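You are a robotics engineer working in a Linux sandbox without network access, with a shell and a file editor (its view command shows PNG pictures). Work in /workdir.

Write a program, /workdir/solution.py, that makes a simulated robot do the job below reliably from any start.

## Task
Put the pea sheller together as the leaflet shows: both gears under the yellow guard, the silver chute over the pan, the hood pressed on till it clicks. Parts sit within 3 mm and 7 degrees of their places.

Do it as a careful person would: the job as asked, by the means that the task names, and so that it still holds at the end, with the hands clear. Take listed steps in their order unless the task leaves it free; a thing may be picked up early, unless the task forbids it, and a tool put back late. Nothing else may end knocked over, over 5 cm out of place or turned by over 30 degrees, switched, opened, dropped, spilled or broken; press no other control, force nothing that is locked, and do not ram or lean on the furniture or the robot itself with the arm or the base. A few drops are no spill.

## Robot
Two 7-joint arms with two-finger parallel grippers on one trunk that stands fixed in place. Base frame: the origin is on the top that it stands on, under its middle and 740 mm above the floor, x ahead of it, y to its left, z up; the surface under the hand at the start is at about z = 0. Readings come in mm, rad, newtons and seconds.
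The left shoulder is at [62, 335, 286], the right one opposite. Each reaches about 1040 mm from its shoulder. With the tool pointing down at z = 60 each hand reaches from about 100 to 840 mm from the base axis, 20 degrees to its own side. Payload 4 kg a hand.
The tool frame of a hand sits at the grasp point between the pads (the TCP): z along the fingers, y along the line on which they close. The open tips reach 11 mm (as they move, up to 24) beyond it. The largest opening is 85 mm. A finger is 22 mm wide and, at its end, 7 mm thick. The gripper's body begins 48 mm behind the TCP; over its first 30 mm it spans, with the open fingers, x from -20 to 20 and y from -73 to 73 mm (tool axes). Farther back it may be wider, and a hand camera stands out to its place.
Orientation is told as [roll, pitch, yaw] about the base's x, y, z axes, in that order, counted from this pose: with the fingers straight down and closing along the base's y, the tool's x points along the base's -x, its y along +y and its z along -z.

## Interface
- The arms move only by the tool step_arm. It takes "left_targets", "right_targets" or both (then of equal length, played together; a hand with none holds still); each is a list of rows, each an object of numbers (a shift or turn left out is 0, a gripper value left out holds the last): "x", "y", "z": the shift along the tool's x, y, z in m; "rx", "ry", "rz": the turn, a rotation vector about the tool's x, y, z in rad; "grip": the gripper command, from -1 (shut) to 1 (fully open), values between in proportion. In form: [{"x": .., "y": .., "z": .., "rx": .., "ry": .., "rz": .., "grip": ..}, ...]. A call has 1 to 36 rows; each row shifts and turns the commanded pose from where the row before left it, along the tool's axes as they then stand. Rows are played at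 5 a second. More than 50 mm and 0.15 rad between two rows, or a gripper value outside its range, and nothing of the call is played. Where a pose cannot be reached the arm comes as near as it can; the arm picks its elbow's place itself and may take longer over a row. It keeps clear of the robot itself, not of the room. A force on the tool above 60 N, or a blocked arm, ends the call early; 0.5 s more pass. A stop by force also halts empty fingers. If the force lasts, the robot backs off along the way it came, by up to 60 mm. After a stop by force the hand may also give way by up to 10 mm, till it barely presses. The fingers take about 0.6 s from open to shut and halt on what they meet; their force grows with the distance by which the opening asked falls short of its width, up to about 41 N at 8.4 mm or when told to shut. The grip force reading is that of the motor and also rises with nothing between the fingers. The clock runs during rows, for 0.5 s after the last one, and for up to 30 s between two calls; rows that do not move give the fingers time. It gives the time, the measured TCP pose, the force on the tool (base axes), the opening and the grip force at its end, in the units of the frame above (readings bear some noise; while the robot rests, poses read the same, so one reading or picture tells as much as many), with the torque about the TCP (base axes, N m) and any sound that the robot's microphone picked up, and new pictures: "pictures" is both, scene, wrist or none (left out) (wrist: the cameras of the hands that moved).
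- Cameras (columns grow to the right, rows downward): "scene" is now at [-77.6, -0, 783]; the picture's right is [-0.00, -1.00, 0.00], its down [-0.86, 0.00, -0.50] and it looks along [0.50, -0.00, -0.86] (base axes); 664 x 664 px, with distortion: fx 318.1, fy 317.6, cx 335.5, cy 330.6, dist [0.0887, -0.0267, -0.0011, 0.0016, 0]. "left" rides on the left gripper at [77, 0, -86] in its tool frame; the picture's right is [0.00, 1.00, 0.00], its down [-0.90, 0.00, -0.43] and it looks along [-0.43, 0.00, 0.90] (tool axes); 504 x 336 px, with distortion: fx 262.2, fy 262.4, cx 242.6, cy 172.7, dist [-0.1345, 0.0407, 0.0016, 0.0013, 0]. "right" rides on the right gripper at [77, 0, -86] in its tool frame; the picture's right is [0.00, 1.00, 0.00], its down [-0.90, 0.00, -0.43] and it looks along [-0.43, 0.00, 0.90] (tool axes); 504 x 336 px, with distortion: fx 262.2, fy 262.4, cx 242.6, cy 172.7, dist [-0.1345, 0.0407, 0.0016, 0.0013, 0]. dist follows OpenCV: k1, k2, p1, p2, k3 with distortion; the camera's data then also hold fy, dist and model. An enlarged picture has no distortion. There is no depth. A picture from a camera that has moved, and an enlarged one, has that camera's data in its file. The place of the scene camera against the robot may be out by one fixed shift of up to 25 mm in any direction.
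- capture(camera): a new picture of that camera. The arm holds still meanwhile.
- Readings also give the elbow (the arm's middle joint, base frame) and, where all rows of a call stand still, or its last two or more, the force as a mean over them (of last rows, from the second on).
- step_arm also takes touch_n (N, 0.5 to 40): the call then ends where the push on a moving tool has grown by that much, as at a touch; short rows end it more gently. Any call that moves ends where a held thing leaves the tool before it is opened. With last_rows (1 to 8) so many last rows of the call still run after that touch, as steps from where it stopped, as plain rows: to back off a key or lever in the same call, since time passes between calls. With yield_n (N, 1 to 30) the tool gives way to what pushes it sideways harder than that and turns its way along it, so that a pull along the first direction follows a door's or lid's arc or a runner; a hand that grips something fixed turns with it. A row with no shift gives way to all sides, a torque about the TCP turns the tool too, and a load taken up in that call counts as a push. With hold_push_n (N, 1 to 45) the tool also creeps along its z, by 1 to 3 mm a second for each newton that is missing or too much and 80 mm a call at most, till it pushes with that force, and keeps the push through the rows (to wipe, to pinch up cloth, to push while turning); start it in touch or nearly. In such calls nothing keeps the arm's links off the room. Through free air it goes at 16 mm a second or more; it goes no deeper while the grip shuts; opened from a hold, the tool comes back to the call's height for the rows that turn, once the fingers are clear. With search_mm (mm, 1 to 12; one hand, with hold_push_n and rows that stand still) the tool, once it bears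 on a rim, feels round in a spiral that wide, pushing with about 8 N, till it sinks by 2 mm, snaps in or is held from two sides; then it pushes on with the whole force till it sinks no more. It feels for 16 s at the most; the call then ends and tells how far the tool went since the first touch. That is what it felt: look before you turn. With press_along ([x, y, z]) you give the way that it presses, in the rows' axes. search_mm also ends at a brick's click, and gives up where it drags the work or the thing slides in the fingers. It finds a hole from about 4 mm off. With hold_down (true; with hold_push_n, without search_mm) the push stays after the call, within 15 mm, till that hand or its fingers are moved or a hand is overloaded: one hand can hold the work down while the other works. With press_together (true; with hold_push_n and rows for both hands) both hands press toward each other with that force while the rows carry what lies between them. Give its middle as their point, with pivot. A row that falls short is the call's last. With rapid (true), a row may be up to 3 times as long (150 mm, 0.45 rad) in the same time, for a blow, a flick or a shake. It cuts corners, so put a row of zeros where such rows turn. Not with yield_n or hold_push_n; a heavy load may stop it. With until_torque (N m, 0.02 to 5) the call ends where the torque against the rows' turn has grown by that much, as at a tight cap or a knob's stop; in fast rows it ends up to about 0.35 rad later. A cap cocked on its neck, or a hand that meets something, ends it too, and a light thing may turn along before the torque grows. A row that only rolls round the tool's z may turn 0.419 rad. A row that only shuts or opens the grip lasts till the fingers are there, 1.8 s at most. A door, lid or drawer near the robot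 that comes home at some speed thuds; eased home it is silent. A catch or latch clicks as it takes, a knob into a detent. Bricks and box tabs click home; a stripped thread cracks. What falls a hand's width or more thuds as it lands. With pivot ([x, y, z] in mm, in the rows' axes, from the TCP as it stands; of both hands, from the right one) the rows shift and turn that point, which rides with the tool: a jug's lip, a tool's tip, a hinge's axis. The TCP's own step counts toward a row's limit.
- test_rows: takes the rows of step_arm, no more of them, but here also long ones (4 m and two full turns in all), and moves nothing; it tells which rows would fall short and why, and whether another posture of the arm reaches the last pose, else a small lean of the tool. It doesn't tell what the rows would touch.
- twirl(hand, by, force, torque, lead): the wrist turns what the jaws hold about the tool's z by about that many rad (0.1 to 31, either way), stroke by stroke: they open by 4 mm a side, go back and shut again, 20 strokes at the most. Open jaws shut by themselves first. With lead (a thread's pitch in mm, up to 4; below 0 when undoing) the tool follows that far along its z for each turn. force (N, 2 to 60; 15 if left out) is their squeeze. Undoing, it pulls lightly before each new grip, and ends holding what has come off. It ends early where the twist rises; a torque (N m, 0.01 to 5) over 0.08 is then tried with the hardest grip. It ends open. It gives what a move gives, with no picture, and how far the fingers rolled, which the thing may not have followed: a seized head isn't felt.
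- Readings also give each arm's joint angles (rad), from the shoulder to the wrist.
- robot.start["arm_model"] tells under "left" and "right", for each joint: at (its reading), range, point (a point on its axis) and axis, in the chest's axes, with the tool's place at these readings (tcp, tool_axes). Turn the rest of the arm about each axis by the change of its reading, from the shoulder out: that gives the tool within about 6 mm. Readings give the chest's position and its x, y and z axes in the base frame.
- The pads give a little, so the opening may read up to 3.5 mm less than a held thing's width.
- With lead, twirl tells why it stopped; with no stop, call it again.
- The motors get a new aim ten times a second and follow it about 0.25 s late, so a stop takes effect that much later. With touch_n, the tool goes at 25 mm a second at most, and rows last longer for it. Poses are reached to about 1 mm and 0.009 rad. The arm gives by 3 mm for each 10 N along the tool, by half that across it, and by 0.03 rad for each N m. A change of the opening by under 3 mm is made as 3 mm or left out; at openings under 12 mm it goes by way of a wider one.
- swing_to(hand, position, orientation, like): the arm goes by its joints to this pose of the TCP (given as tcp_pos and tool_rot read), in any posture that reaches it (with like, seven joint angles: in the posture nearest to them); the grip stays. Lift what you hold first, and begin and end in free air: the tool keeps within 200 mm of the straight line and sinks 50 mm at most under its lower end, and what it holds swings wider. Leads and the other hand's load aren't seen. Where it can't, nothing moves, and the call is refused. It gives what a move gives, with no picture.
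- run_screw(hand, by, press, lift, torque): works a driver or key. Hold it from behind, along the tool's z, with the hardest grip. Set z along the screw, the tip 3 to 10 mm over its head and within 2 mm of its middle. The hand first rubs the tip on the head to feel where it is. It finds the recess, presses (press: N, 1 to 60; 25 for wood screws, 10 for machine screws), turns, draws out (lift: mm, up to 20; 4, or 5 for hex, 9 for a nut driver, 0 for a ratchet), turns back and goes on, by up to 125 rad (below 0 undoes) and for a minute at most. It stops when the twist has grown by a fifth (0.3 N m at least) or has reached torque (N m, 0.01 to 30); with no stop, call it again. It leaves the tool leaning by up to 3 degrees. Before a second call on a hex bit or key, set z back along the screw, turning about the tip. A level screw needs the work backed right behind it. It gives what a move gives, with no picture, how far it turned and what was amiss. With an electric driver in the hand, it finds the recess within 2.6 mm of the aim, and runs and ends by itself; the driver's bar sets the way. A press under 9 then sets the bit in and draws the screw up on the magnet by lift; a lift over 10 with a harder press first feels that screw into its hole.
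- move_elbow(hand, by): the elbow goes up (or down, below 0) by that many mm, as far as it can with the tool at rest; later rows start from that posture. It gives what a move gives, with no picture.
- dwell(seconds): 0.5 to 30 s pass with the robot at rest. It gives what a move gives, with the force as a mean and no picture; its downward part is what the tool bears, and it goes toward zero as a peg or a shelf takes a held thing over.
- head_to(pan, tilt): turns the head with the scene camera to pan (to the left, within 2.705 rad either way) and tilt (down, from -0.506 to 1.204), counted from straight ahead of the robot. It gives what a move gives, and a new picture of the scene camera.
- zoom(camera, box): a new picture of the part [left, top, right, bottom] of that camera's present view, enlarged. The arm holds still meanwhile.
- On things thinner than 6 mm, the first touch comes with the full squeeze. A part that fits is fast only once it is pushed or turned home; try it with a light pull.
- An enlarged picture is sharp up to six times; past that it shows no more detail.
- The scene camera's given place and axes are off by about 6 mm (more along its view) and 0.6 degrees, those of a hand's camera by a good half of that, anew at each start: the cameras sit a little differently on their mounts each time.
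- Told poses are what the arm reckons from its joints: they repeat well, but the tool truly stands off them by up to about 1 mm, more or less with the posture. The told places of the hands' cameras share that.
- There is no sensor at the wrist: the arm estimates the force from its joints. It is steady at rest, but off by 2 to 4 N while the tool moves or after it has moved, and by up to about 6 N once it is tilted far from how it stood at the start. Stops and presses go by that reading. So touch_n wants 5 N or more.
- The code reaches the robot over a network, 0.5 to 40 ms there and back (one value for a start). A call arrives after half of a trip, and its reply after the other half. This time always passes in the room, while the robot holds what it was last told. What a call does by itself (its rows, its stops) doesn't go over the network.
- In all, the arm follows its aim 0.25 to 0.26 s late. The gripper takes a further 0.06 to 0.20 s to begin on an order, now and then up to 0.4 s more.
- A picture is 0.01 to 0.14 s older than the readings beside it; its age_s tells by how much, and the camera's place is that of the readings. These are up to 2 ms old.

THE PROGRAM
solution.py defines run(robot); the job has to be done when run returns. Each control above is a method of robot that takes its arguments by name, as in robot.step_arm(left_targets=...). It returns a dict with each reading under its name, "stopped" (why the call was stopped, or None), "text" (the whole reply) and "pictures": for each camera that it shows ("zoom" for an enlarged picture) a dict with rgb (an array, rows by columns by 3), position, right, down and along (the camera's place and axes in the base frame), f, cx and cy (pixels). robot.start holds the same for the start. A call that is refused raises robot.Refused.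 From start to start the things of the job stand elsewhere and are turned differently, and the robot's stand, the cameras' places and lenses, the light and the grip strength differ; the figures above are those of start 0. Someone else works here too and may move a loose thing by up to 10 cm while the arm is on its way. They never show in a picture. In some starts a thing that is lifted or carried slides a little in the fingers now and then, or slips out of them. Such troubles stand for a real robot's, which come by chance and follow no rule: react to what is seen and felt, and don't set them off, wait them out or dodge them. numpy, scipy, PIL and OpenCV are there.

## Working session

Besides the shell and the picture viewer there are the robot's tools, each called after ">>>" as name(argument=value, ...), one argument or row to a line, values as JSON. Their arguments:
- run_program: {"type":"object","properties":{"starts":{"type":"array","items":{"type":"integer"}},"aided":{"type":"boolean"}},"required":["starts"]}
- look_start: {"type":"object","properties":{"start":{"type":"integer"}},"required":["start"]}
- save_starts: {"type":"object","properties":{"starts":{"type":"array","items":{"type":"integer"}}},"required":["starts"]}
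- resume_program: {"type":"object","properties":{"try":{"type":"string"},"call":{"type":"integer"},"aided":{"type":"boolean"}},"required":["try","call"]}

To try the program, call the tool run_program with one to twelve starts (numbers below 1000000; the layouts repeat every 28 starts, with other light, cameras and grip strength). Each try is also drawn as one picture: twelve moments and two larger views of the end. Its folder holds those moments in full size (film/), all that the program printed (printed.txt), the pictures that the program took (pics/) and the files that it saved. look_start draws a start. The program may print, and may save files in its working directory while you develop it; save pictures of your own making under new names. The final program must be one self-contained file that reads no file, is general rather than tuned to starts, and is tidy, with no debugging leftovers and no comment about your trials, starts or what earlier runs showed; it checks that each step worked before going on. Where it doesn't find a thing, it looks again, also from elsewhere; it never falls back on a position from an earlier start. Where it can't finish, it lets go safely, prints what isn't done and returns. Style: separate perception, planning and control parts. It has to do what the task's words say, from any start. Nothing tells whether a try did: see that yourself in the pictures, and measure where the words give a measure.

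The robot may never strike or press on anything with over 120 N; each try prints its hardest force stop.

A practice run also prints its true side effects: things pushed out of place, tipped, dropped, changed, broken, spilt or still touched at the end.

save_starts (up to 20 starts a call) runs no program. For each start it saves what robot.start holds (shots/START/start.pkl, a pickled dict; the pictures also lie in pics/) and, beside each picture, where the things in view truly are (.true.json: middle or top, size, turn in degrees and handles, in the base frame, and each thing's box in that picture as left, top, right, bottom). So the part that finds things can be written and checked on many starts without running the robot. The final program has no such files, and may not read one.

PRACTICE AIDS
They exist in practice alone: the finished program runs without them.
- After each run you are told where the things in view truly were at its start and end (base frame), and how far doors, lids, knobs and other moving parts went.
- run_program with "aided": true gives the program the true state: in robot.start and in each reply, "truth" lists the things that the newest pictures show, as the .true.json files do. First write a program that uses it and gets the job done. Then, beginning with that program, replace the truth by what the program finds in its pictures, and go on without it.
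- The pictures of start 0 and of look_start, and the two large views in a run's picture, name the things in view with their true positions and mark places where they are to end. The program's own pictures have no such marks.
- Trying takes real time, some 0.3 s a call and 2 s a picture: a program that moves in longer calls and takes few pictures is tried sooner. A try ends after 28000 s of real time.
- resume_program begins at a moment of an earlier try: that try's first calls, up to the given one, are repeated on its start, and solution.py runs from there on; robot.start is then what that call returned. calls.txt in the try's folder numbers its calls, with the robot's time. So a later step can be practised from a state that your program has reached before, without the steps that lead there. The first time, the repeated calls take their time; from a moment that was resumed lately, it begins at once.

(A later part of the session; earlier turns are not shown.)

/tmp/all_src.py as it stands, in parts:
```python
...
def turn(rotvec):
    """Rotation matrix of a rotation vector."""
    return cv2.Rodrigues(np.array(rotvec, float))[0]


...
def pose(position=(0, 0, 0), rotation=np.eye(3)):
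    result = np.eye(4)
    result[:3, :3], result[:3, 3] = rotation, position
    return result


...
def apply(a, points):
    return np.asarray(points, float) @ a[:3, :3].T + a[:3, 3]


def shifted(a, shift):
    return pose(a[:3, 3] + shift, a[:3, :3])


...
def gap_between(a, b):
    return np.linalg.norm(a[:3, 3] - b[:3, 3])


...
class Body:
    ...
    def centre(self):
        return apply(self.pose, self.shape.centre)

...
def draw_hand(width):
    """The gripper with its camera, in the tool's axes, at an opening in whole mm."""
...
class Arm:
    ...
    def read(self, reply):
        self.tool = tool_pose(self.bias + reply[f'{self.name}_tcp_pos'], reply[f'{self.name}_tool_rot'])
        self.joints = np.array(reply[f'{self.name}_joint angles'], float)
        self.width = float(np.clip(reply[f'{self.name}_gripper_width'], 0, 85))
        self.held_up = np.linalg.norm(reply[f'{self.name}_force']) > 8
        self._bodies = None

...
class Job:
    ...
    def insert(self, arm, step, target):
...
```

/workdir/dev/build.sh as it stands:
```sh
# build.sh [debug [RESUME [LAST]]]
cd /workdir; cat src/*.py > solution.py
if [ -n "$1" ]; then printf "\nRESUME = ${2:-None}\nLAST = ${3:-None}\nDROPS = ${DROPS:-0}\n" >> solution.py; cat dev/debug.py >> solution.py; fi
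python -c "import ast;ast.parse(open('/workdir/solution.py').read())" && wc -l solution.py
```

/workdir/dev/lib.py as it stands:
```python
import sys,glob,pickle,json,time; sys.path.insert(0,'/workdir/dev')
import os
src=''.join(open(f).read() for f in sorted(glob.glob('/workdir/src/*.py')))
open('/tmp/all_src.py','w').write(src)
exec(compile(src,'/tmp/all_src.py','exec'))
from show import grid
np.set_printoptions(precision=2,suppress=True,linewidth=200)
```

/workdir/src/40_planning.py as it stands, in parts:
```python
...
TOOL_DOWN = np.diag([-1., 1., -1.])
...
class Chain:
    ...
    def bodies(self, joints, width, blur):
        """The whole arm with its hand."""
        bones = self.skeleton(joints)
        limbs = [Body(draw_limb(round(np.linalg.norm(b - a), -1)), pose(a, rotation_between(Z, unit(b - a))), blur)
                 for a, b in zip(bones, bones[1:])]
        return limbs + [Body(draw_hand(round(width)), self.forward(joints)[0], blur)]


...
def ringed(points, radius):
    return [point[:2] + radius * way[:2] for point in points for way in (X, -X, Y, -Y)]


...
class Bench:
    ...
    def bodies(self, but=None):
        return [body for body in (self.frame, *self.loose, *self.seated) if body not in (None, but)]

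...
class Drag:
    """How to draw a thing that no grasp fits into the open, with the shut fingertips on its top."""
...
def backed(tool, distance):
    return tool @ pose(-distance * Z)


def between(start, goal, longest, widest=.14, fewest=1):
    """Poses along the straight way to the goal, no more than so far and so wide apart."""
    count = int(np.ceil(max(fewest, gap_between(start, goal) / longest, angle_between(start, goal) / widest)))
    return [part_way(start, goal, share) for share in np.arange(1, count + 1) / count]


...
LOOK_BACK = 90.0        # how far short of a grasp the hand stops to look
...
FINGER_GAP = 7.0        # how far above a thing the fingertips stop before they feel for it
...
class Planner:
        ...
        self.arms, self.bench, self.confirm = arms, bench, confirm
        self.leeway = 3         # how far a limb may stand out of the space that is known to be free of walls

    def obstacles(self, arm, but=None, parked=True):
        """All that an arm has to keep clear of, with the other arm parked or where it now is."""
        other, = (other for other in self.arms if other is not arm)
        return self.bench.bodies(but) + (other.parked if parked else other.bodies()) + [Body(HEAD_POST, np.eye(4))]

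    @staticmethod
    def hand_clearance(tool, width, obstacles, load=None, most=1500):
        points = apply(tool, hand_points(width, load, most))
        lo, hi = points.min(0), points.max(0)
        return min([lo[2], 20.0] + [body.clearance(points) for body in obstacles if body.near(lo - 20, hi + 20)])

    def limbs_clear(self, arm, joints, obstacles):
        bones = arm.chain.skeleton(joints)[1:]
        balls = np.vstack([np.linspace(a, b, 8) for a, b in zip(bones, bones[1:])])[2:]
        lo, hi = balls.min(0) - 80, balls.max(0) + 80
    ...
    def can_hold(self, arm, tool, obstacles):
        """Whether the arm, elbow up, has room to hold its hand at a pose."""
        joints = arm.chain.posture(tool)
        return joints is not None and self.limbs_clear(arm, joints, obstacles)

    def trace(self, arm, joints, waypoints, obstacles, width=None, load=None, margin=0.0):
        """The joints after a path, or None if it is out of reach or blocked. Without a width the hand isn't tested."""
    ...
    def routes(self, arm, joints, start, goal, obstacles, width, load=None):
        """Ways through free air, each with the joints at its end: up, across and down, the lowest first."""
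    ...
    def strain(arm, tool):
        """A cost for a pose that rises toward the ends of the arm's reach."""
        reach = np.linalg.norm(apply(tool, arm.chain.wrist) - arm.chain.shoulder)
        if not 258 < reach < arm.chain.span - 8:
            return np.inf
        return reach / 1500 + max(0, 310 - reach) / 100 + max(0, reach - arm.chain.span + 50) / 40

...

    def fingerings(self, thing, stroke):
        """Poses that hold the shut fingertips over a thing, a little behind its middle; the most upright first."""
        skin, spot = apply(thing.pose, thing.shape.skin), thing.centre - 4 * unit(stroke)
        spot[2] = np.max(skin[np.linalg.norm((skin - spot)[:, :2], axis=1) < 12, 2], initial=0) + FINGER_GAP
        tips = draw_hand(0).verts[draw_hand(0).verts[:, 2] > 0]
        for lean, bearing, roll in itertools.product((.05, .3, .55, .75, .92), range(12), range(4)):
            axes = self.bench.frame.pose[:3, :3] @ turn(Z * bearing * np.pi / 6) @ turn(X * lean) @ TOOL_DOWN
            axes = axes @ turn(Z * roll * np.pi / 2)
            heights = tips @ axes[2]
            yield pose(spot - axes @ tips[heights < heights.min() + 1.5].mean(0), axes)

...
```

```bash
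cd /workdir; cat src/20_kit.py
```

```text
# =============================================================================================
# The kit: drawings of the parts and of the hand, and the leaflet's steps
# =============================================================================================
# The frame's x runs from the gears to the crank and its y away from the pan; its origin is on
# the table between the cheeks. Each part is drawn as it sits in the frame.

SIDES = (-1, 1)
BOARD_TOP = 17.8
POST_TOP = 147.0
HALF_TURN = planar(0, 0, np.pi)


def rim(x, y, z, wall, chamfer, paint=None):
    """Four walls round the floor x by y, chamfered inside at the top."""
    def section(at, side):
        return [(at, z[0]), (at + side * wall, z[0]), (at + side * wall, z[1]),
                (at + side * chamfer, z[1]), (at, z[1] - 1.2 * chamfer)]
    return ([Prism(1, section(at, side), y[0] - wall, y[1] + wall, paint=paint) for at, side in zip(x, SIDES)]
            + [Prism(0, section(at, side), x[0] - wall, x[1] + wall, paint=paint) for at, side in zip(y, SIDES)])


def draw_frame():
    prisms = [box((-114, 114), (-124.2, 73.8), (0, 17.3)),
              *rim((-29.3, 29.3), (-112.6, -23.9), (17.3, 24), 3.75, 1.1),
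              box((-88.8, -52), (-27, 27), (63.7, 72), 'shade'),
              *rim((-84, -59.3), (-21.4, 21.4), (72, 80), 2.95, 1.25, 'shade')]
    post = [(11.1, 85.6), (21.9, 85.6), (21.9, 146.7), (13.5, 146.7), (11.1, 142.6)]
    pocket = [(29.1, 85.6), (37, 85.6), (37, 105.6), (31, 105.6), (29.1, 102.7)]
    stop = [(52, 79.4), (55.9, 79.4), (55.9, 101.5), (52.6, 101.5), (52, 100)]
    for s in SIDES:
        prisms.append(Prism(0, [(-46, 17.3), (46, 17.3), (37, 85.6), (-37, 85.6)], s * 40.1, s * 52, paint='shade'))
        for t in SIDES:
            prisms += [Prism(0, flipped(post, t), s * 40.1, s * 52, paint='shade'),
                       Prism(0, flipped(pocket, t), s * 40.1, s * 52, paint='shade'),
                       Prism(1, flipped(stop, s), t * 21.9, t * 35.9, paint='shade')]
    return Shape(prisms, 2.5, 'wood')


def draw_block(paint, height, groove_above, groove_below):
    cheek = [(9.54, 0), (10.64, 1.26), (10.64, height - 1.26), (9.54, height)]
    cheek += [(5.98, height), (4.45, height - 1.63)] if groove_above else [(4.45, height)]
    cheek += [(4.45, 1.63), (5.98, 0)] if groove_below else [(4.45, 0)]
    flange = [(6.48, 1.93), (7.7, 0), (9.44, 0), (9.44, height), (7.7, height), (6.48, height - 1.93)]
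    return Shape([box((-9.44, 9.44), (-4.45, 4.45), (4.46 * groove_below, height - 4.46 * groove_above))]
                 + [Prism(0, flipped(cheek, s), -9.44, 9.44) for s in SIDES]
                 + [Prism(1, flipped(flange, t), s * 9.54, s * 14.33) for s in SIDES for t in SIDES], 1, paint)


def draw_chute(paint, bar, floor, wall):
    return Shape([box((-51.4, 51.4), bar, (0, 17.6)), Prism(0, floor, -25.1, 25.1)]
                 + [Prism(0, wall, s * 25.1, s * 28) for s in SIDES], 2, paint)


def draw_roller(crank):
    prisms = [rod(12.9, -34, 34), rod(11.9, -76, -66.9, paint='silver'),
              rod(4, -66.9, 66.5 if crank else 59, paint='silver')]
    if crank:
        prisms += [box((66.5, 72.3), (-6, 6), (-59.2, 6.7), 'green'), rod(8.5, 73.6, 107.5, (0, -53.4), paint='shade')]
    return Shape(prisms, 2, 'red')


def draw_pan():
    def octagon(x, y, cut):
        half = [(-x, y - cut), (cut - x, y), (x - cut, y), (x, y - cut)]
        return np.vstack([half, flipped(half, -1, -1)])
    outer, inner = octagon(28.5, 43.6, 3), octagon(26.85, 41.95, 2)
    walls = [Prism(2, [outer[k - 1], outer[k], inner[k], inner[k - 1]], 1, 33.9) for k in range(8)]
    return Shape([Prism(2, inner, 0, 1.6), *walls], 2, 'white', filleted=True)


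def draw_guard():
    return Shape([box((-11.85, 11.85), (-20.85, 20.85), (72, 74.7)), box((-11.85, -9.15), (-20.85, 20.85), (0, 72))]
                 + [box((-9.15, 11.85), (s * 18.15, s * 20.85), (0, 72)) for s in SIDES],
                 1.5, 'yellow', shade=box((-10, 11), (-19, 19), (-1, 73)))


def draw_hood():
    skirt = [(23.55, 0), (26.1, 0), (26.1, 11), (22.2, 11), (22.2, 3)]
    tab = [(36, 1), (38.2, 1), (39.56, 4), (39.56, 11), (36, 11)]
    handle = [(-4.4, 15.45), (4.4, 15.45), (4.4, 29.3), (2.7, 31), (-2.7, 31), (-4.4, 29.3)]
    return Shape([box((-59, 59), (-26.2, 26.2), (11, 15.45)), Prism(0, handle, -20.25, 20.25)]
                 + [Prism(0, flipped(skirt, s), -57.2, 57.2) for s in SIDES]
                 + [Prism(1, flipped(tab, s), t * 15.2, t * 21.5) for s in SIDES for t in SIDES], 2, 'green')


def draw_rest():
    return Shape([box((-60, 60), (-24, 24), (0, 8))]
                 + [box((s * 42, s * 50), (-12, 12), (8, 27)) for s in SIDES], 2.5, 'wood')


def draw_leaflet():
    return Shape([Prism(0, [(-96.5, 0), (54.5, 261.5), (56, 260.5), (-95, 0)], -210, 210),
                  box((-210, 210), (-95, 96.5), (0, 1.5)),
                  Prism(0, [(96.5, 1.5), (-20, 1.5), (-20, 128), (22, 201)], -70, 70)], 8, 'white')


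@dataclass(eq=False)
class Pinch:
    """A way to hold a part between the pads. In each list the best choice comes first."""
    point: tuple            # the middle between the pads
    axis: np.ndarray        # the line on which they close
    width: float
    depths: tuple           # how far the tips may reach below the point
    slides: tuple = (0,)    # how far the pads may stand off it, either way
    skews: tuple = (0,)     # turns against the part, either way, that the closing jaws undo
    cost: float = 0.0
    radial: bool = False    # whether the tips point at the axis however the hand leans


@dataclass(eq=False)
class Kind:
    name: str
    shape: Shape
    count: int = 1
    pinches: tuple = ()
    twins: tuple = (np.eye(4),)     # turns that leave it looking the same
    downs: tuple = ()               # the directions in its own axes that can point down, the usual one first
    squeeze: float = 9.0            # how much narrower than the part the jaws are set

    def __post_init__(self):
        self.downs = self.downs or self._stable_downs()

    def _stable_downs(self):
        hull, middle = ConvexHull(self.shape.verts), self.shape.skin.mean(0)
        downs = [-Z]
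        for *normal, offset in hull.equations:
            normal = np.array(normal)
            if any(normal @ twin[:3, :3] @ down > .99 for down in downs for twin in self.twins):
                continue
            flat = rotation_between(normal, Z)[:2]
            foot = ConvexHull(self.shape.verts[np.abs(self.shape.verts @ normal + offset) < .2] @ flat.T)
            if np.max(foot.equations @ np.r_[flat @ middle, 1]) < -2:
                downs.append(normal)
        return tuple(downs)

    def resting(self, down, x, y, yaw):
        """Its pose when it lies on the table, that side down, with its middle over x, y."""
        rotation = turn(Z * yaw) @ rotation_between(down, -Z)
        middle = rotation @ self.shape.middle
        return pose((x - middle[0], y - middle[1], np.max(self.shape.verts @ down)), rotation)

    def rests(self):
        """Each different way for it to lie with its middle over the origin: that side down, at that pose."""
        rests = [(down, self.resting(down, 0, 0, 0) @ twin) for twin in self.twins for down in self.downs]
        return [(down, at) for k, (down, at) in enumerate(rests)
                if all(at[2, :3] @ other[2, :3] < .99 for _, other in rests[:k])]

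    def tipping(self, rest, way):
        """The point about which it tips that way from a resting pose, and up to what angle it would fall back."""
        verts, middle = apply(rest, self.shape.verts), apply(rest, self.shape.skin.mean(0))
        foot = verts[verts[:, 2] < .2]
        sides = ConvexHull((foot - middle)[:, :2]).equations
        return foot[np.argmax(foot @ way)], np.arctan2(1, middle[2] * np.max(sides[:, :2] @ way[:2] / -sides[:, 2]))

    def readiness(self, down):
        """1 for a side down from which it can go into the frame as it lies, and less the more it has to be turned."""
        if self is CRANK:
            return 1.0
        rightable = any(abs(pinch.axis @ down) + abs(pinch.axis[2]) < .2 for pinch in self.pinches)
        return max(-twin[2, :3] @ down for twin in self.twins) - .5 * (bool(self.pinches) and not rightable)

    def lies_ready(self, at):
        return self.readiness(self.down_of(at)[0]) > .99

    def lies_flat(self, at):
        down, twin = self.down_of(at)
        return -twin[2, :3] @ down > .997 and apply(at, self.shape.verts)[:, 2].min() < 2.5

    def down_of(self, at):
        """The nearest of its resting directions to a pose, and the twin of the pose that lies so."""
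        return max(((down, at @ twin) for down in self.downs for twin in self.twins),
                   key=lambda pair: -pair[1][2, :3] @ pair[0])


@dataclass(eq=False)
class Thing(Body):
    kind: Kind = None
    astray: bool = False    # whether it rests on something else than the bare table


def block_kind(name, paint, height, groove_above, groove_below, depth):
    middle = (0, 0, height / 2)
    twins = [np.eye(4), HALF_TURN]
    if groove_above and groove_below:
        twins += [twin @ pose((0, 0, height), turn(X * np.pi)) for twin in twins]
    pinches = (Pinch(middle, X, 18.9, (depth, 7, 6.5 - height / 2), (0, 5, 11)),
               Pinch(middle, Y, 28.7, (7, 6.5 - height / 2), (0, 3.5, 8), cost=1.5),
               Pinch(middle, Z, height, (7, 0), (0, 8, 14), cost=3))
    return Kind(name, draw_block(paint, height, groove_above, groove_below), 2, pinches, tuple(twins))


def bar_pinches(y):
    """The ways to hold a chute by an end of its bar."""
    return [Pinch((43 * s, y, 8.8), axis, width, (5,), cost=cost)
            for axis, width, cost in ((Y, 5.9, 3), (Z, 17.6, 3.5)) for s in SIDES]


SKEWS = (0, .2, .4)
END_TO_END = Pinch((0, 0, 0), X, 68, (-5.5,), cost=2.5, radial=True)
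QUARTER_ROLLS = tuple(pose(rotation=turn(X * k * np.pi / 2)) for k in range(4))

FRAME = Kind('frame', draw_frame(), downs=(-Z,))
LEAFLET = Kind('leaflet', draw_leaflet(), downs=(-Z,))
REST = Kind('roller rest', draw_rest(), twins=(np.eye(4), HALF_TURN), downs=(-Z,))
PAN = Kind('pea pan', draw_pan(), 1,
           (Pinch((0, 0, 22), X, 57, (8, 1), (0, 15, 30)), Pinch((0, 0, 17), Z, 33.9, (-14,), (0, 25), cost=2),
            *(Pinch((0, 42.8 * s, 22), Y, 1.7, (4,), cost=3) for s in SIDES),
            *(Pinch((27.7 * s, 0, 22), X, 1.7, (4,), cost=3) for s in SIDES)),
           (np.eye(4), HALF_TURN), squeeze=5)
BRONZE = block_kind('bronze bearing', 'bronze', 14, True, False, 3.8)
NYLON = block_kind('nylon bearing', 'white', 27, True, True, -1.5)
PRESSURE = block_kind('pressure block', 'black', 19.9, False, True, .5)
CRANK = Kind('crank roller', draw_roller(True), 1,
             (*(Pinch((0, 0, 0), axis, 26, (8, 3), (0, 20), SKEWS[:2]) for axis in (Z, Y)), END_TO_END),
             downs=(unit(-Y - .082 * Z), unit(Y - .082 * Z)))
PLAIN = Kind('plain roller', draw_roller(False), 1,
             (Pinch((-8, 0, 0), Y, 26, (8, 3), (0, 16), SKEWS), END_TO_END), QUARTER_ROLLS, downs=(-Z,))
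HULL = Kind('hull chute',
            draw_chute('red', (-31.45, -25.6), [(-31.45, 20.4), (-31.45, 17.6), (31.5, 0), (31.5, 3.2)],
                       [(-25.4, 0), (-25.4, 35.5), (31.5, 14.4), (31.5, 0)]),
            1, (Pinch((0, 0, 14), X, 56, (7, -5), (0, 12)), *bar_pinches(-28.5)))
FEED = Kind('feed chute',
            draw_chute('silver', (25.25, 31.2), [(31.2, 20.7), (31.2, 17.6), (-31.5, 28.8), (-31.5, 31.7)],
                       [(25.2, 0), (25.2, 35.7), (-31.5, 45.6), (-31.5, 30.8), (-16.7, 0)]),
            1, (Pinch((0, 0, 23), X, 56, (7, -3), (0, 12)), *bar_pinches(28.2)))
GUARD = Kind('gear guard', draw_guard(), 1,
             (Pinch((0, 0, 58), Y, 41.7, (7,), (0, 8)), Pinch((0, 0, 64), X, 23.7, (9,), (0, 10), cost=2)), squeeze=6)
HOOD = Kind('hood', draw_hood(), 1,
            (Pinch((0, 0, 23), Y, 10.1, (4.8,), (0, 10), SKEWS), Pinch((0, 0, 23), X, 44, (4.8,), cost=1.5),
             Pinch((0, 0, 8), Y, 52.4, (5,), (0, 35), cost=2.5),
             *(Pinch((35 * s, 22 * t, 7.7), Z, 15.45, (9,), cost=2.5) for s in SIDES for t in SIDES),
             *(Pinch((0, 24.15 * s, 4), Y, 3.9, (4.5,), (0, 12), cost=3.5) for s in SIDES)),
            (np.eye(4), HALF_TURN), squeeze=12)
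PARTS = (HOOD, CRANK, HULL, PLAIN, GUARD, BRONZE, PAN, FEED, NYLON, PRESSURE)


@dataclass(eq=False)
class Step:
    """One part to set into the frame, straight down."""
    kind: Kind
    seat: tuple             # where its origin ends, in the frame's axes
    mouth: float            # the height of its origin when it is just clear of all that it passes
    drop: float = 0.0       # how far above its seat it is let go, where the fingers can't follow it down
    lean: float = .3        # how far from upright the hand may be that sets it
    turns: tuple = ()       # the ways round that it may sit, if they aren't its twins

    def __post_init__(self):
        self.turns = self.turns or self.kind.twins


STEPS = (
    Step(PAN, (0, -68.3, BOARD_TOP), 26, lean=1.),
    *(Step(BRONZE, (46 * s, 0, 86), POST_TOP) for s in SIDES),
    Step(CRANK, (0, 0, 99.5), POST_TOP + 4, turns=QUARTER_ROLLS[1::2] + QUARTER_ROLLS[:1]),
    *(Step(NYLON, (46 * s, 0, 100), POST_TOP) for s in SIDES),
    Step(PLAIN, (0, 0, 126.5), POST_TOP + 4),
    *(Step(PRESSURE, (46 * s, 0, 127), POST_TOP, drop=5) for s in SIDES),
    Step(HULL, (0, 54, 86), POST_TOP),
    Step(FEED, (0, -53.8, 86), POST_TOP),
    Step(GUARD, (-71.7, 0, 72), 140),
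    Step(HOOD, (0, 0, 139.5), POST_TOP, lean=.6),
)


def tip_reach(width):
    """How far the fingertips reach past the TCP at an opening."""
    return min(24.0, np.sqrt(57.15 ** 2 - (width / 2 - 4.9) ** 2) - 32.04) if width > 10 else 24.0


@functools.cache
def draw_hand(width):
    """The gripper with its camera, in the tool's axes, at an opening in whole mm."""
    tip, half = tip_reach(width), width / 2
    knuckle = 61 + width / 7
    prisms = [box((-20, 20), (-24, 24), (-60, -48)), box((-30, 30), (-42, 42), (-85, -60)),
              rod(46, -185, -85, axis=2), box((-57, -37), (-16, 16), (-122, -85)),
              box((40, 100), (-15, 15), (-120, -82)), box((35, 82), (-45, 45), (-178, -130))]
    finger = [(half, tip), (half + 6.5, tip), (half + 13, tip - 8), (half + 14, tip - 37), (half, tip - 37)]
    links = [(half + 3, tip - 37), (half + 24, tip - 37), (half + 30, tip - 45), (knuckle, -62), (knuckle, -76),
             (20, -76), (8, -55)]
    for s in SIDES:
        corners = flipped(links, s)
        prisms += [Prism(0, flipped(finger, s), -11, 11), Prism(0, corners[ConvexHull(corners).vertices], -20, 20)]
    return Shape(prisms, 5)


HEAD_POST = Shape([rod(52, 0, 45, axis=2), box((-38, 38), (-30, 30), (45, 92)), box((-95, 78), (-26, 26), (90, 114)),
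                   Prism(1, [(-20, 112), (18, 112), (-108, 690), (-142, 690)], -18, 18)], 12)
```

```bash
cd /workdir; ls runs | tail -15; cat dev/mock.py; sed -n 60,135p runs/031_start257/log.txt | cut -c1-200
```

```text
030_start245
030_start246
030_start247
031_start248
031_start249
031_start250
031_start251
031_start252
031_start253
031_start254
031_start255
031_start256
031_start257
031_start258
031_start259
from lib import *
import lib, traceback
from colours2 import KN,truth_pose
LAY=pickle.load(open('/workdir/dev/layouts.pkl','rb'))
class Mock:
    class Refused(Exception): pass
    def __init__(s,n,st=None):
        s.start=st or pickle.load(open(f'/workdir/shots/{n}/start.pkl','rb')); s.arms={h:Arm(h,s.start) for h in HANDS}; s.t=0; s.calls=0; s.tests=0; s.swings=0; s.job=None; s.minclear=99
        for a in s.arms.values(): a.tool=a.chain.forward(a.joints)[0]
    def reply(s):
        r=dict(stopped=None,text='',t=s.t)
        for h,a in s.arms.items():
            r.update({h+'_tcp_pos':a.tool[:3,3],h+'_tool_rot':Rotation.from_matrix(a.tool[:3,:3]@TOOL_DOWN.T).as_euler('xyz'),h+'_joint angles':a.joints,h+'_gripper_width':a.width,h+'_force':[0,0,0],h+'_grip_force':0})
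        return r
    def step_arm(s,left_targets=None,right_targets=None,**kw):
        s.calls+=1; n=0
        for h,rows in (('left',left_targets),('right',right_targets)):
            a=s.arms[h]; T=a.tool; assert rows is None or 0<len(rows)<=36; n=max(n,len(rows or []))
            for r in rows or []:
                d=np.array([r.get(k,0) for k in('x','y','z','rx','ry','rz')])*[1000,1000,1000,1,1,1]
                assert np.linalg.norm(d[:3])<=50 and np.linalg.norm(d[3:])<=.15,d
                if 'grip' in r: a.width=(r['grip']+1)*42.5; a.width=max(a.width,getattr(s,'block',0)); s.t+=.4
                if np.abs(d).max()>0:
                    T=T@nudge(d); q=a.chain.follow(a.joints,T)
                    if q is None: print('   MOCK: out of reach',h,a.joints,T[:3,3])
                    else: a.joints,a.tool=q,T
        s.t+=.2*n+.5
        return s.reply()
    def swing_to(s,hand,position,orientation,like):
        a=s.arms[hand]; s.swings+=1; a.joints=np.array(like); a.tool=a.chain.forward(a.joints)[0]; s.t+=5; return s.reply()
    def test_rows(s,**kw): s.tests+=1; return dict(text='every row is in reach')
def real_state(n):
    """the latest real survey of a layout"""
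    from cases import _load
    for f in sorted(glob.glob('/workdir/runs/*/state0.pkl'),reverse=True):
        if int(f.split('start')[1].split('/')[0])%28==n: return next(_load(f)),pickle.load(open(f.replace('state0','start'),'rb'))
    return None,None
def resurvey(n):
    """state of the latest real run of a layout, with the survey done anew by the present code"""
    f=f'/tmp/resurvey{n}.pkl'
    from cases import _load
    if os.path.exists(f): return next(_load(f))
def install(job,rob,n,verbose):
    L=LAY[n]; b=job.bench; sc=job.scout; S=resurvey(n) or real_state(n)[0]
    def find_frame():
        sc.overview(); b.frame=Body(FRAME.shape,S[1].pose if S else planar(*L['frame'])); b.ground+=list(apply(b.frame.pose,FRAME.shape.prisms[0].verts)[:,:2])
        lt=[t for t in L['things'] if t['name']=='leaflet']; l=L['leaflet']
        if S: b.loose+=[t for t in S[2] if t.kind is LEAFLET]
        elif lt: b.loose.append(Thing(LEAFLET.shape,planar(*lt[0]['centre'][:2],np.radians(lt[0]['yaw'])),6,LEAFLET))
        else: b.loose.append(Thing(LEAFLET.shape,planar(*l[:2,3],yaw_of(l)) if l is not None and l[1,3]>150 and n!=24 else planar(*((570,-385,-1.57) if n==7 else (818,280,.1) if n==24 else (740,330,0))),6,LEAFLET))
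        return True
    def survey():
        sc.overview()
        if len(b.loose)<3 and not b.seated:
            for t in (S[2] if S else []):
                if t.kind is not LEAFLET: b.add(t.kind,t.pose)
            for t in L['things']:
                if KN[t['name']] in PARTS and (not S or (b.missing(KN[t['name']]) and all(np.linalg.norm(x.centre-t['centre'])>15 for x in b.loose))): b.add(KN[t['name']],truth_pose(t))
            for r in L['rest'] if not S else []: b.add(REST,r)
    sc.find_frame=find_frame; sc.survey=survey; sc.search=lambda *a:None
    class V: pass
    def view(*a,**k): v=V(); v.hiders=b.bodies(); return v
    sc.cameras.overview=sc.cameras.close_up=view
    lib.locate_near=lambda v,k,at,r:Sighting(at,1,1); lib.calibrate=lambda v,f,s:(f,np.eye(4),1); lib.likelihood=lambda k,s:s.score; lib.locate_lying=lambda *a:Sighting(np.eye(4))
    lib.right_way_round=lambda v,k,s:s; lib.locate_held=lambda v,k,t,g:Sighting(t@g,1,1); lib.refine=lambda v,s,g,*a:Sighting(g,1,1); lib.locate_seated=lambda v,k,at:Sighting(at,1,1)
    job.rig.press=lambda a,n:setattr(job.rig,'heard','snap')
    pick=job.pick
    def p2(tr):
        rob.block=tr.grasp.pinch.width; t=tr.thing.pose@tr.grasp.closing
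        job.log.append(f"{tr.thing.kind.name[:5]}:{tr.arm.name[0]}{np.degrees(lean_of(t)):.0f}"+('' if not tr.laying else '*%.0f/%.0f'%(np.degrees(lean_of(tr.target@tr.grasp.held)),np.degrees(angle_between(tr.target,tr.laying.rest))))+(f"p{tr.thing.kind.pinches.index(tr.grasp.pinch)}" if tr.grasp.pinch is not tr.thing.kind.pinches[0] else '')+(f"s{angle_between(tr.grasp.held,tr.grasp.closing):.1f}" if angle_between(tr.grasp.held,tr.grasp.closing)>.05 else ''))
        if verbose: print(job.log[-1],tr.opening,t[:3,3],tr.arm.joints,'t',rob.t,'cpu',time.process_time())
        pick(tr); rob.block=0
    job.pick=p2; job.log=[]
if __name__=='__main__':
  for n in eval(sys.argv[1]):
    rob=Mock(n,real_state(n)[1]); t0=time.process_time(); out=[]; J=lib.Job
    def mk(r):
        j=J(r); install(j,r,n,len(sys.argv)>2); rob.job=j; return j
    lib.Job=mk; lib.print=lambda *a:(out.append(' '.join(map(str,a))) or (len(sys.argv)>2 and print(*a))) if 'put together' not in str(a[0]) else None
    try: lib.run(rob)
    except Exception: out.append(traceback.format_exc()[-900:])
    lib.Job=J
    print(n,f'sim {rob.t:.0f} cpu {time.process_time()-t0:.0f} calls {rob.calls} tests {rob.tests} sw {rob.swings}',' '.join(rob.job.log),'|',*dict.fromkeys(out),flush=True)
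 108.5 #73     refine frame 0.81 [0.55 0.44 0.14] [ 0.04 -0.07 -0.02]
 110.6 #74     travel right True to [443.45 -28.98 177.8 ] off [ 0.11 -0.35 -0.7 ] 0.3 w 18.8
 114.9 #75     feel True off [0.51 0.35 1.  ] F [-0.2 -0.7  3.1]
 114.9 #75  release 
 117.7 #77     travel right True to [443.96 -28.63 208.8 ] off [-0.4  0.  -0.3] 0.1 w 27.2
 117.7 #78     locate_seated bronze bearing 0.91 shown 0.46 at [444.35 -29.08  93.04]  off [0.47 0.32 0.18]
 117.7 #78  fit ==== 2 bronze bearing
 117.7 #79     test: left hand would fall short: row 8, 9, 10 (row 8: the arm would meet the other arm; short by 146.0 mm and 0.419 rad; another posture of the arm reaches
 120.7 #81     travel right True to [409.26 -89.47 522.01] off [ 0.1  -0.26 -0.91] 0.2 w 27.2
 120.7 #81  swing right [ 0.56  0.1  -0.05  1.1   0.01  1.64  1.57]
 122.8 #82     swing [ 0.11  0.1   0.02  1.09 -0.01  1.65  1.58]
 127.3 #84     travel left True to [325.48 176.7  117.2 ] off [0.02 0.2  0.3 ] 0.2 w 41.2
 127.3 #85     locate_afresh bronze bearing 0.94 shown 1.00 at [326.   176.08   7.  ]  moved 0.8 turned 0
 127.3 #86  pick left bronze bearing final=True pinch 0 lean 0 skew 0.0 open 41
 128.4 #87     travel left True to [326.   176.08 102.2 ] off [-0.3   0.82 -0.2 ] 0.2 w 40.8
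 131.9 #88     feel True off [ 0.4   0.32 -0.  ] F [-2.7 -1.   0.8]
 134.3 #90     travel left True to [326.4 176.5  52.1] off [0.  0.8 0.1] 0.1 w 19.2
 134.3 #90     pick width 19.2/18.9 q [ 0.44  0.5  -0.1   2.29  0.13  0.36  0.09]
 137.5 #92     STOP stopped in row 14 (left hand): the held thing left the tool; the commanded pose is now the measured one [('left_force', [-2.6, 0.0, -0.2])]
 137.5 #92     EXTRA {'heard': 'thud', 'stopped in row 14 (left hand)': 'the held thing left the tool; the commanded pose is now the measured one'}
 137.5 #92     travel left False to [535.88 -29.06 188.06] off [ 0.52  0.26 11.14] 0.2 w 10.0
 137.5 #92  PRINT Setback: the bronze bearing slipped out of the fingers.
 137.5 #92  recover 
 137.5 #92  hunt 
 141.2 #94     travel left True to [434.36 -18.41 288.81] off [-0.16  0.51  0.49] 0.3 w 10.0
 144.2 #100    travel left True to [492.21 -26.69 296.86] off [ 0.19 -1.11  0.44] 0.2 w 10.0
 147.3 #106    travel left True to [505.74 -62.34 293.49] off [-0.54  0.04  0.31] 0.3 w 10.0
 149.9 #112    travel left True to [526.77 -30.   293.49] off [-0.07 -0.   -0.09] 0.3 w 10.0
 149.9 #116 PRINT haul bronze 4 0.77 shown 0.77 at [21. 22. 24.] 
 149.9 #116 PRINT home pea  0.85/0.84 1.0 0.01
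 149.9 #116 survey 
 172.7 #118    travel left True to [409.16  89.55 522.  ] off [0.34 0.25 0.6 ] 0.2 w 10.0
 172.7 #118 swing left [ 0.31  0.12 -0.35  1.09  0.05  1.65  1.53]
 175.0 #119    swing [ 0.01  0.1  -0.11  1.09  0.02  1.66  1.55]
 175.0 #123    overview None
 175.0 #123    locate_near frame 0.77 shown 0.87 at [489.8  -54.16  73.51]  moved 0.4
 175.0 #123    discover_leaflet [837.42 257.23  -0.  ] 0.05 
 175.0 #123    discover missing {}
 175.0 #123    discover missing {}
 175.0 #123 inspect 
 175.0 #123 face 
 199.3 #126    travel right True to [492.55 -20.74 146.17] off [-0.28  0.51  1.33] 0.3 w 27.2
 199.3 #127    locate astray 0.89 shown 1.00 moved 1.0
 214.2 #132    travel right True to [409.26 -89.47 522.01] off [-0.4   0.04  0.49] 0.3 w 27.2
 214.2 #132 swing right [ 0.38  0.11 -0.26  1.09  0.04  1.65  1.54]
 215.8 #133    swing [ 0.07  0.11 -0.03  1.09 -0.    1.65  1.57]
 220.8 #135    travel left True to [396.68  66.76 163.84] off [ 0.32  0.04 -0.24] 0.2 w 64.4
 220.8 #136    locate_afresh gear guard 0.95 shown 0.99 at [397.04  66.9   37.35]  moved 0.4 turned 0
 220.8 #137 pick left gear guard final=False pinch 0 lean 0 skew 0.0 open 64
 222.6 #138    travel left True to [397.04  66.9  148.84] off [ 0.46 -0.3   0.56] 0.2 w 64.4
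 226.3 #139    feel True off [ 0.56 -0.   -0.04] F [-1.4 -1.7  0.5]
 229.2 #141    travel left True to [397.6  66.9  98.7] off [0.2 0.1 0.2] 0.1 w 42.0
 229.2 #141    pick width 42.0/41.7 q [ 0.49  0.57 -0.23  1.86  0.18  0.73  1.14]
 229.2 #141 lay_down 
 230.3 #143    STOP stopped in row 4 (left hand): the held thing left the tool; the commanded pose is now the measured one [('left_force', [-1.1, -2.2, -1.6])]
 230.3 #143    EXTRA {'stopped in row 4 (left hand)': 'the held thing left the tool; the commanded pose is now the measured one'}
 230.3 #143    travel left False to [350.   100.    98.84] off [ 44.   -29.5   80.46] 47.9 w 36.0
 230.3 #143 PRINT Setback: the gear guard slipped out of the fingers.
 230.3 #143 recover 
 230.3 #143 hunt 
 233.5 #145    travel left True to [434.36 -18.41 288.81] off [-0.66  0.21 -0.61] 0.3 w 36.0
 236.6 #151    travel left True to [492.21 -26.69 296.86] off [ 0.39 -0.51  0.04] 0.3 w 36.0
 239.7 #157    travel left True to [505.74 -62.34 293.49] off [ 0.16 -0.46 -0.09] 0.1 w 36.0
 242.3 #163    travel left True to [526.77 -30.   293.49] off [-0.07 -0.3  -0.69] 0.0 w 36.0
 242.3 #167 PRINT haul gear g 4 0.69 shown 0.65 at [ 33. 139.  21.] 
 242.3 #167 PRINT home pea  0.80/0.83 0.9 0.01
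 242.3 #167 survey 
 267.8 #169    travel left True to [409.16  89.55 522.  ] off [ 0.34 -0.25  0.1 ] 0.1 w 36.0
 267.8 #169 swing left [ 0.47  0.11 -0.15  1.09  0.02  1.65  1.55]
 269.5 #170    swing [ 0.16  0.1   0.08  1.1  -0.01  1.66  1.58]
 269.5 #174    overview None
 269.5 #174    locate_near frame 0.77 shown 0.86 at [490.19 -54.45  72.82]  moved 0.4
 269.5 #174    discover_leaflet [837.45 257.29   0.  ] 0.05 
 269.5 #174    discover missing {}
 269.5 #174    discover missing {} nylon bearing [515. 142.  14.] ;
 269.5 #174 inspect 
```

```bash
cd /workdir; cat dev/ed.py; python - <<'EOF'
import sys; sys.path.insert(0,'/workdir/dev')
from ed import *
s=open('/workdir/src/40_planning.py').read()
a=s.index('    def fingerings(self'); b=s.index('    @staticmethod\n    def lookouts')
new='''    def fingerings(self, thing):
        """The poses with room that hold the shut fingertips over a thing, the most upright and central first."""
        skin, others = apply(thing.pose, thing.shape.skin), self.bench.bodies(thing)
        spots = [np.r_[spot, np.max(skin[np.linalg.norm(skin[:, :2] - spot, axis=1) < 9, 2], initial=0) + FINGER_GAP]
                 for spot in [thing.centre[:2]] + ringed([thing.centre], 6)]
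        tips = draw_hand(0).verts[draw_hand(0).verts[:, 2] > 0]
        for lean, spot, bearing, roll in itertools.product((.05, .4, .7, .9, 1.05, 1.2), spots, range(24), range(4)):
            axes = turn(Z * bearing * np.pi / 12) @ turn(X * lean) @ TOOL_DOWN @ turn(Z * roll * np.pi / 2)
            heights = tips @ axes[2]
            tool = pose(spot - axes @ tips[heights < heights.min() + 1.5].mean(0), axes)
            if (self.hand_clearance(shifted(tool, -Z * FINGER_GAP), 0, others, most=150) > 2
                    and self.hand_clearance(tool, 0, [thing], most=150) > 2):
                yield tool

    def dragging(self, things):
        """A way to drag the first of these things, or None."""
        thing = things[0]
        strokes = self.strokes(thing)[:4]
        options = [(arm, tool) for tool in (self.fingerings(thing) if strokes else ()) for arm in self.arms
                   if self.strain(arm, tool) < np.inf]
        options.sort(key=lambda option: gap_between(option[0].tool, backed(option[1], LOOK_BACK)) > 30)
        for stroke, (arm, tool) in itertools.product(strokes, options):
            others, low = self.obstacles(arm, thing), shifted(tool, -Z * (FINGER_GAP + 2))
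            course = [backed(tool, LOOK_BACK), tool, low, shifted(low, stroke), shifted(tool, stroke),
                      backed(shifted(tool, stroke), LOOK_BACK)]
            passed = (at for a, b in zip(course[1:], course[2:]) for at in between(a, b, 20))
            if (self.can_hold(arm, low, others)
                    and all(self.hand_clearance(at, 0, others + [arm.foot]) > 2 for at in passed)):
                for path, joints in self.routes(arm, arm.joints, arm.tool, course[0], others + [thing], 0):
                    if (self.trace(arm, joints, course, others, 0, margin=1) is not None
                            and self.confirm(arm, path + course[1:])):
                        return Drag(arm, thing, path, tool, stroke)
        return None

'''
open('/workdir/src/40_planning.py','w').write(s[:a]+new+s[b:])
EOF
cat dev/lib.py | head -30; cd dev; (timeout 560 python t43.py "[0,1,2,3,5,6,7,8,10]" > /tmp/a.txt 2>&1 &) ; timeout 560 python t43.py "[11,12,13,15,16,17,18,20,21]" > /tmp/b.txt 2>&1; cat /tmp/a.txt /tmp/b.txt
```

```text
def sub(p,*pairs):
    p='/workdir/src/'+p if '/' not in p else p; s=open(p).read()
    for a,b in zip(pairs[::2],pairs[1::2]):
        assert s.count(a)==1,(p,a,s.count(a)); s=s.replace(a,b)
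    open(p,'w').write(s)
def block(p,start,end,new):
    p='/workdir/src/'+p if '/' not in p else p; s=open(p).read(); assert s.count(start)==1,(start,s.count(start)); a=s.index(start); b=s.index(end,a+1) if end else len(s)
    open(p,'w').write(s[:a]+new+s[b:])
import sys,glob,pickle,json,time; sys.path.insert(0,'/workdir/dev')
import os
src=''.join(open(f).read() for f in sorted(glob.glob('/workdir/src/*.py')))
open('/tmp/all_src.py','w').write(src)
exec(compile(src,'/tmp/all_src.py','exec'))
from show import grid
np.set_printoptions(precision=2,suppress=True,linewidth=200)
0 ok   L 0 bronze 1 d2 [19. 40.]  bronz:r55*42/48p2 | bronz:l0 17s 
1 FAIL L 7 bronze 2 d1 [27. -4.]   33s there is no way to take the bronze bearing.
2 ok   L 1 nylon  4 d2 [-12.  34.]  DRAG l23 [28. 28.] | nylon:l22*22/0p2 | nylon:l33*42/15p1 | nylon:r0 88s 
3 ok   L 20 nylon  5 d2 [-16.  34.]  DRAG r40 [32. 32.] | nylon:r11*11/0p2 | nylon:r0*0/0p1 | nylon:l11*64/15p1 | nylon:r0 256s 
11 ok   L 20 pressu 7 d0 [-0. 22.]  DRAG r40 [ 0. 40.] | press:r11 101s 
12 FAIL L 5 pressu 8 d1 [-9.  1.]  gear :l0*0/0 106s there is no way to take the pressure block.
13 ok   L 13 bronze 2 d3 [21. 34.]  DRAG r40 [-11.  28.] | bronz:r33*39/18p1 | bronz:l22*33/35p1 | bronz:r0 52s 
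15 ok   L 21 bronze 2 d3 [19.  8.]  DRAG l40 [-23.  55.] | bronz:r33*50/7 | bronz:l33*29/28 | bronz:l0 58s 
16 FAIL L 0 nylon  4 d2 [-6.  4.]   34s there is no way to take the nylon bearing.
17 FAIL L 7 nylon  5 d2 [-17.  10.]   43s there is no way to take the nylon bearing.
18 FAIL L 1 pressu 7 d3 [13.  4.]   51s there is no way to take the pressure block.
20 ok   L 5 bronze 2 d1 [-5. -8.]  DRAG l40 [29. 69.] | bronz:r44*29/17 | bronz:r0 56s 
```

```bash
cd /workdir; pkill -f t43.py; sh dev/build.sh debug "('031_start257',2)" 2; sed -n 118,126p runs/031_start257/calls.txt | cut -c1-150
```

```text
3054 solution.py
118 172.7 s step_arm
119 175.0 s swing_to
120 175.1 s zoom
121 175.1 s zoom
122 175.1 s zoom
123 175.1 s zoom
124 190.5 s test_rows
125 198.2 s step_arm
126 199.3 s step_arm
```

>>> resume_program(
  try="031_start257",
  call=119,
)

```text
start 257: the program ran to its end; ended at 399 s after 136 calls; force stops 0; side effects: none; picture: runs/032_start257/film.png
truly, at the start (base frame, mm): pea pan middle [521.0, -265.0, 17.0], turned -128.0 degrees; bronze bearing middle [326.0, 176.0, 7.0], turned 47.0 degrees; bronze bearing middle [309.0, 7.0, 7.0], turned -179.0 degrees; nylon bearing middle [516.0, 135.0, 13.0], turned 1.0 degrees; nylon bearing middle [225.0, -106.0, 13.0], turned -125.0 degrees; pressure block middle [569.0, 162.0, 10.0], turned -13.0 degrees; pressure block middle [178.0, 30.0, 10.0], turned -19.0 degrees; crank roller middle [845.0, -247.0, 11.0], turned 18.0 degrees; plain roller middle [756.0, 79.0, 13.0], turned 155.0 degrees; feed chute middle [357.0, -233.0, 23.0], turned 105.0 degrees; hull chute middle [172.0, 175.0, 18.0], turned 22.0 degrees; gear guard middle [397.0, 66.0, 38.0], turned 67.0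 degrees; roller hood middle [909.0, -11.0, 16.0], turned 32.0 degrees
truly, at the end (base frame, mm): pea pan middle [491.0, -97.0, 35.0], turned -180.0 degrees; bronze bearing middle [536.0, -29.0, 93.0], turned 0.0 degrees; bronze bearing middle [444.0, -29.0, 93.0], turned -180.0 degrees; nylon bearing middle [516.0, 135.0, 13.0], turned 1.0 degrees; nylon bearing middle [225.0, -106.0, 13.0], turned -125.0 degrees; pressure block middle [569.0, 162.0, 10.0], turned -13.0 degrees; pressure block middle [178.0, 30.0, 10.0], turned -19.0 degrees; crank roller middle [845.0, -247.0, 11.0], turned 18.0 degrees; plain roller middle [756.0, 79.0, 13.0], turned 155.0 degrees; feed chute middle [357.0, -233.0, 23.0], turned 105.0 degrees; hull chute middle [172.0, 175.0, 18.0], turned 22.0 degrees; gear guard middle [397.0, 66.0, 38.0], turned 67.0 degrees; roller hood middle [909.0, -11.0, 16.0], turned 32.0 degrees
```

```bash
cd /workdir; cut -c1-190 runs/032_start257/log.txt | grep -v "swing\|overview\|discover"
```

```text
 175.8 #79  fit ==== 2 bronze bearing
 180.4 #82     travel left True to [325.48 176.7  117.2 ] off [ 1.02 -1.1  -0.6 ] 0.4 w 40.8
 180.4 #83     locate_afresh bronze bearing 0.00 shown 0.00 at [325.48 176.7    7.  ]  moved 0.0 turned 17
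 180.4 #83  PRINT Setback: the bronze bearing is not where it was seen.
 180.4 #83  recover 
 180.4 #83  survey 
 184.5 #85     travel left True to [409.16  89.55 522.  ] off [ 0.54 -0.55 -0.1 ] 0.1 w 40.8
 186.0 #90     locate_near frame 0.78 shown 0.87 at [489.71 -54.22  73.62]  moved 0.5
 186.0 #90  hunt 
 196.3 #92     travel right True to [433.38 -36.1  288.29] off [ 0.69  0.37 -0.49] 0.3 w 27.2
 199.3 #98     travel right True to [490.73 -31.72 296.48] off [ 0.33 -0.21  0.22] 0.1 w 27.2
 202.1 #104    travel right True to [507.71   3.83 293.  ] off [0.45 0.04 0.4 ] 0.3 w 27.2
 204.7 #110    travel right True to [527.24 -30.01 293.  ] off [-0.18  0.18 -0.  ] 0.3 w 27.2
 204.7 #114 PRINT haul bronze 4 0.74 shown 0.81 at [21. 22. 26.] 
 204.7 #114 PRINT home pea  0.82/0.65 1.3 0.01
 204.7 #114 inspect 
 204.7 #114 face 
 228.1 #116    travel right True to [493.09 -20.88 147.72] off [-0.32 -0.25 -0.22] 0.2 w 27.2
 228.1 #117    locate astray 0.91 shown 1.00 moved 0.8
 252.8 #121    travel right True to [487.61  58.27 130.66] off [ 0.25 -0.3  -0.16] 0.4 w 0.0
 252.8 #122    locate astray 0.94 shown 0.98 moved 1.1
 270.7 #124    travel right True to [505.5    0.62  61.24] off [-0.33  0.05 -0.14] 0.2 w 0.0
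 272.9 #125    STOP stopped in row 8 (right hand): the force on the tool changed by as much as was asked; the commanded pose now lies on the row's line, as far along as the tool got [('right
 272.9 #125    EXTRA {'stopped in row 8 (right hand)': "the force on the tool changed by as much as was asked; the commanded pose now lies on the row's line, as far along as the tool got"}
 272.9 #125    feel False off [0.17 0.75 6.26] F [-0.6 -2.2  1.2]
 275.9 #127    feel True off [ 0.19 -0.7  -0.49] F [ 0.5 -3.2  3.5]
 278.2 #128    travel right True to [459.4   92.44 129.79] off [ 0.06 -0.47 -1.79] 0.2 w 0.0
 278.2 #129    locate astray 0.90 shown 1.00 moved 1.2
 282.9 #132    travel right True to [409.26 -89.47 522.01] off [ 0.3  -2.26 -2.01] 0.4 w 0.0
 290.0 #135    travel left True to [490.73  52.13 135.23] off [-0.53 -0.63  1.57] 0.4 w 26.8
 290.0 #136    locate astray 0.91 shown 1.00 moved 0.5
 290.0 #137 pick left bronze bearing final=True pinch 0 lean 11 skew 0.0 open 33
 292.1 #139    travel left True to [491.3   49.11 120.29] off [-0.2  -0.41  0.41] 0.3 w 32.8
 295.8 #140    feel True off [-0.57 -1.59  0.79] F [-1.1 -1.5  1. ]
 298.2 #142    travel left True to [493.1  33.7  72.2] off [-0.1 -1.2  0.6] 0.0 w 18.8
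 298.2 #142    pick width 18.8/18.9 q [ 0.4   0.72 -0.17  1.68 -0.06  0.64  0.94]
 299.4 #144    STOP stopped in row 4 (left hand): the held thing left the tool; the commanded pose is now the measured one [('left_force', [-1.6, -1.5, -0.4])]
 299.4 #144    EXTRA {'stopped in row 4 (left hand)': 'the held thing left the tool; the commanded pose is now the measured one'}
 299.4 #144    travel left False to [535.86 -25.82 189.73] off [-43.56  58.32  10.97] 8.9 w 10.0
 299.4 #144 PRINT Setback: the bronze bearing slipped out of the fingers.
 299.4 #144 recover 
 299.4 #144 hunt 
 303.1 #146    travel left True to [434.36 -18.41 288.81] off [ 0.14 -0.19 -0.51] 0.2 w 10.0
 306.1 #152    travel left True to [492.21 -26.69 296.86] off [ 0.09  0.09 -0.56] 0.3 w 10.0
 309.1 #158    travel left True to [505.74 -62.34 293.49] off [-0.14 -0.76 -0.09] 0.3 w 10.0
 311.6 #164    travel left True to [526.77 -30.   293.49] off [ 0.03 -0.2   0.21] 0.1 w 10.0
 311.6 #168 PRINT haul bronze 4 0.78 shown 0.76 at [-1. 51. 24.] 
 311.6 #168 PRINT home pea  0.88/0.84 1.2 0.01
 311.6 #168 survey 
 331.8 #170    travel left True to [409.16  89.55 522.  ] off [0.24 0.35 0.2 ] 0.1 w 10.0
 333.5 #175    locate_near frame 0.78 shown 0.86 at [490.35 -54.43  72.59]  moved 0.7
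 347.2 #178    travel right True to [473.3   76.96 123.11] off [0.36 1.61 1.19] 0.6 w 26.8
 347.2 #179    locate astray 0.94 shown 0.95 moved 2.0
 347.2 #180 pick right bronze bearing final=False pinch 0 lean 33 skew 0.0 open 27
 350.1 #181    travel right True to [474.13  68.58 113.98] off [-0.47  1.39  1.02] 0.4 w 26.8
 354.0 #182    feel True off [-0.32  0.74  0.09] F [-0.3 -1.6  0.8]
 356.4 #184    travel right True to [486.16  30.57  76.4 ] off [0.1 0.9 0.5] 0.0 w 18.8
 356.4 #184    pick width 18.8/18.9 q [ 0.9   1.07 -0.12  1.01  0.55  1.47  0.75]
 356.4 #184 lay_down 
 358.9 #186    travel right True to [450.37 143.02  58.62] off [0.09 0.95 0.88] 0.3 w 18.8
 358.9 #187    locate_held bronze bearing 0.92 shown 0.84 at [455.57 135.83  33.29]  slid [-0.63  0.44 -0.13] [-0.12 -0.07  0.78]
 360.2 #188    travel right True to [449.95 143.26  48.18] off [-0.39  0.91  0.82] 0.4 w 18.8
 361.9 #189    feel True off [-0.1   0.8   1.25] F [-0.2 -1.   1.6]
 361.9 #189 release 
 364.5 #191    travel right True to [441.55 159.13  93.74] off [-0.28 -0.06  0.06] 0.0 w 38.8
 367.9 #194    travel right True to [409.26 -89.47 522.01] off [-0.5  -0.06 -0.31] 0.3 w 38.8
 373.5 #197    travel left True to [455.  135.  117.2] off [ 0.3  0.5 -0.3] 0.3 w 40.8
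 373.5 #198    locate_afresh bronze bearing 0.95 shown 1.00 at [454.09 137.31   7.  ]  moved 2.5 turned 0
 373.5 #199 pick left bronze bearing final=True pinch 0 lean 0 skew 0.0 open 41
 374.7 #200    travel left True to [454.09 137.31 102.2 ] off [0.11 0.49 0.1 ] 0.2 w 40.8
 378.4 #201    feel True off [ 0.01  0.79 -0.3 ] F [-2.7  0.5 -1.2]
 380.8 #203    travel left True to [454.6 137.9  52.2] off [-0.1  0.8  0.1] 0.0 w 18.8
 380.8 #203    pick width 18.8/18.9 q [ 0.42  0.66 -0.04  1.86  0.04  0.62  0.57]
 383.7 #205    travel left True to [535.88 -29.06 188.06] off [-0.48 -0.04  0.04] 0.1 w 18.8
 383.7 #206    locate_held bronze bearing 0.91 shown 0.81 at [535.61 -29.03 168.2 ]  slid [-0.01 -0.21 -0.3 ] [-0.04  0.16 -0.25]
 383.7 #206    refine frame 0.80 [ 0.15 -0.34  0.32] [-0.01 -0.    0.01]
 385.8 #207    travel left True to [535.65 -29.15 177.77] off [ 0.2   0.96 -0.37] 0.3 w 18.8
 390.1 #208    feel True off [0.3  0.46 1.23] F [-2.1 -1.9  3.5]
 390.1 #208 release 
 393.4 #210    travel left True to [535.96 -28.69 209.  ] off [ 0.2  0.7 -0.7] 0.0 w 27.2
 393.4 #211    locate_seated bronze bearing 0.94 shown 0.43 at [535.84 -28.62  93.31]  off [-0.04  0.4   0.45]
 393.4 #211 PRINT The pea sheller is put together, and its hood has clicked.
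 396.9 #213    travel left True to [409.16  89.55 522.  ] off [ 0.19  0.26 -1.7 ] 0.3 w 27.2
 399.1 #214 END cpu 91
```

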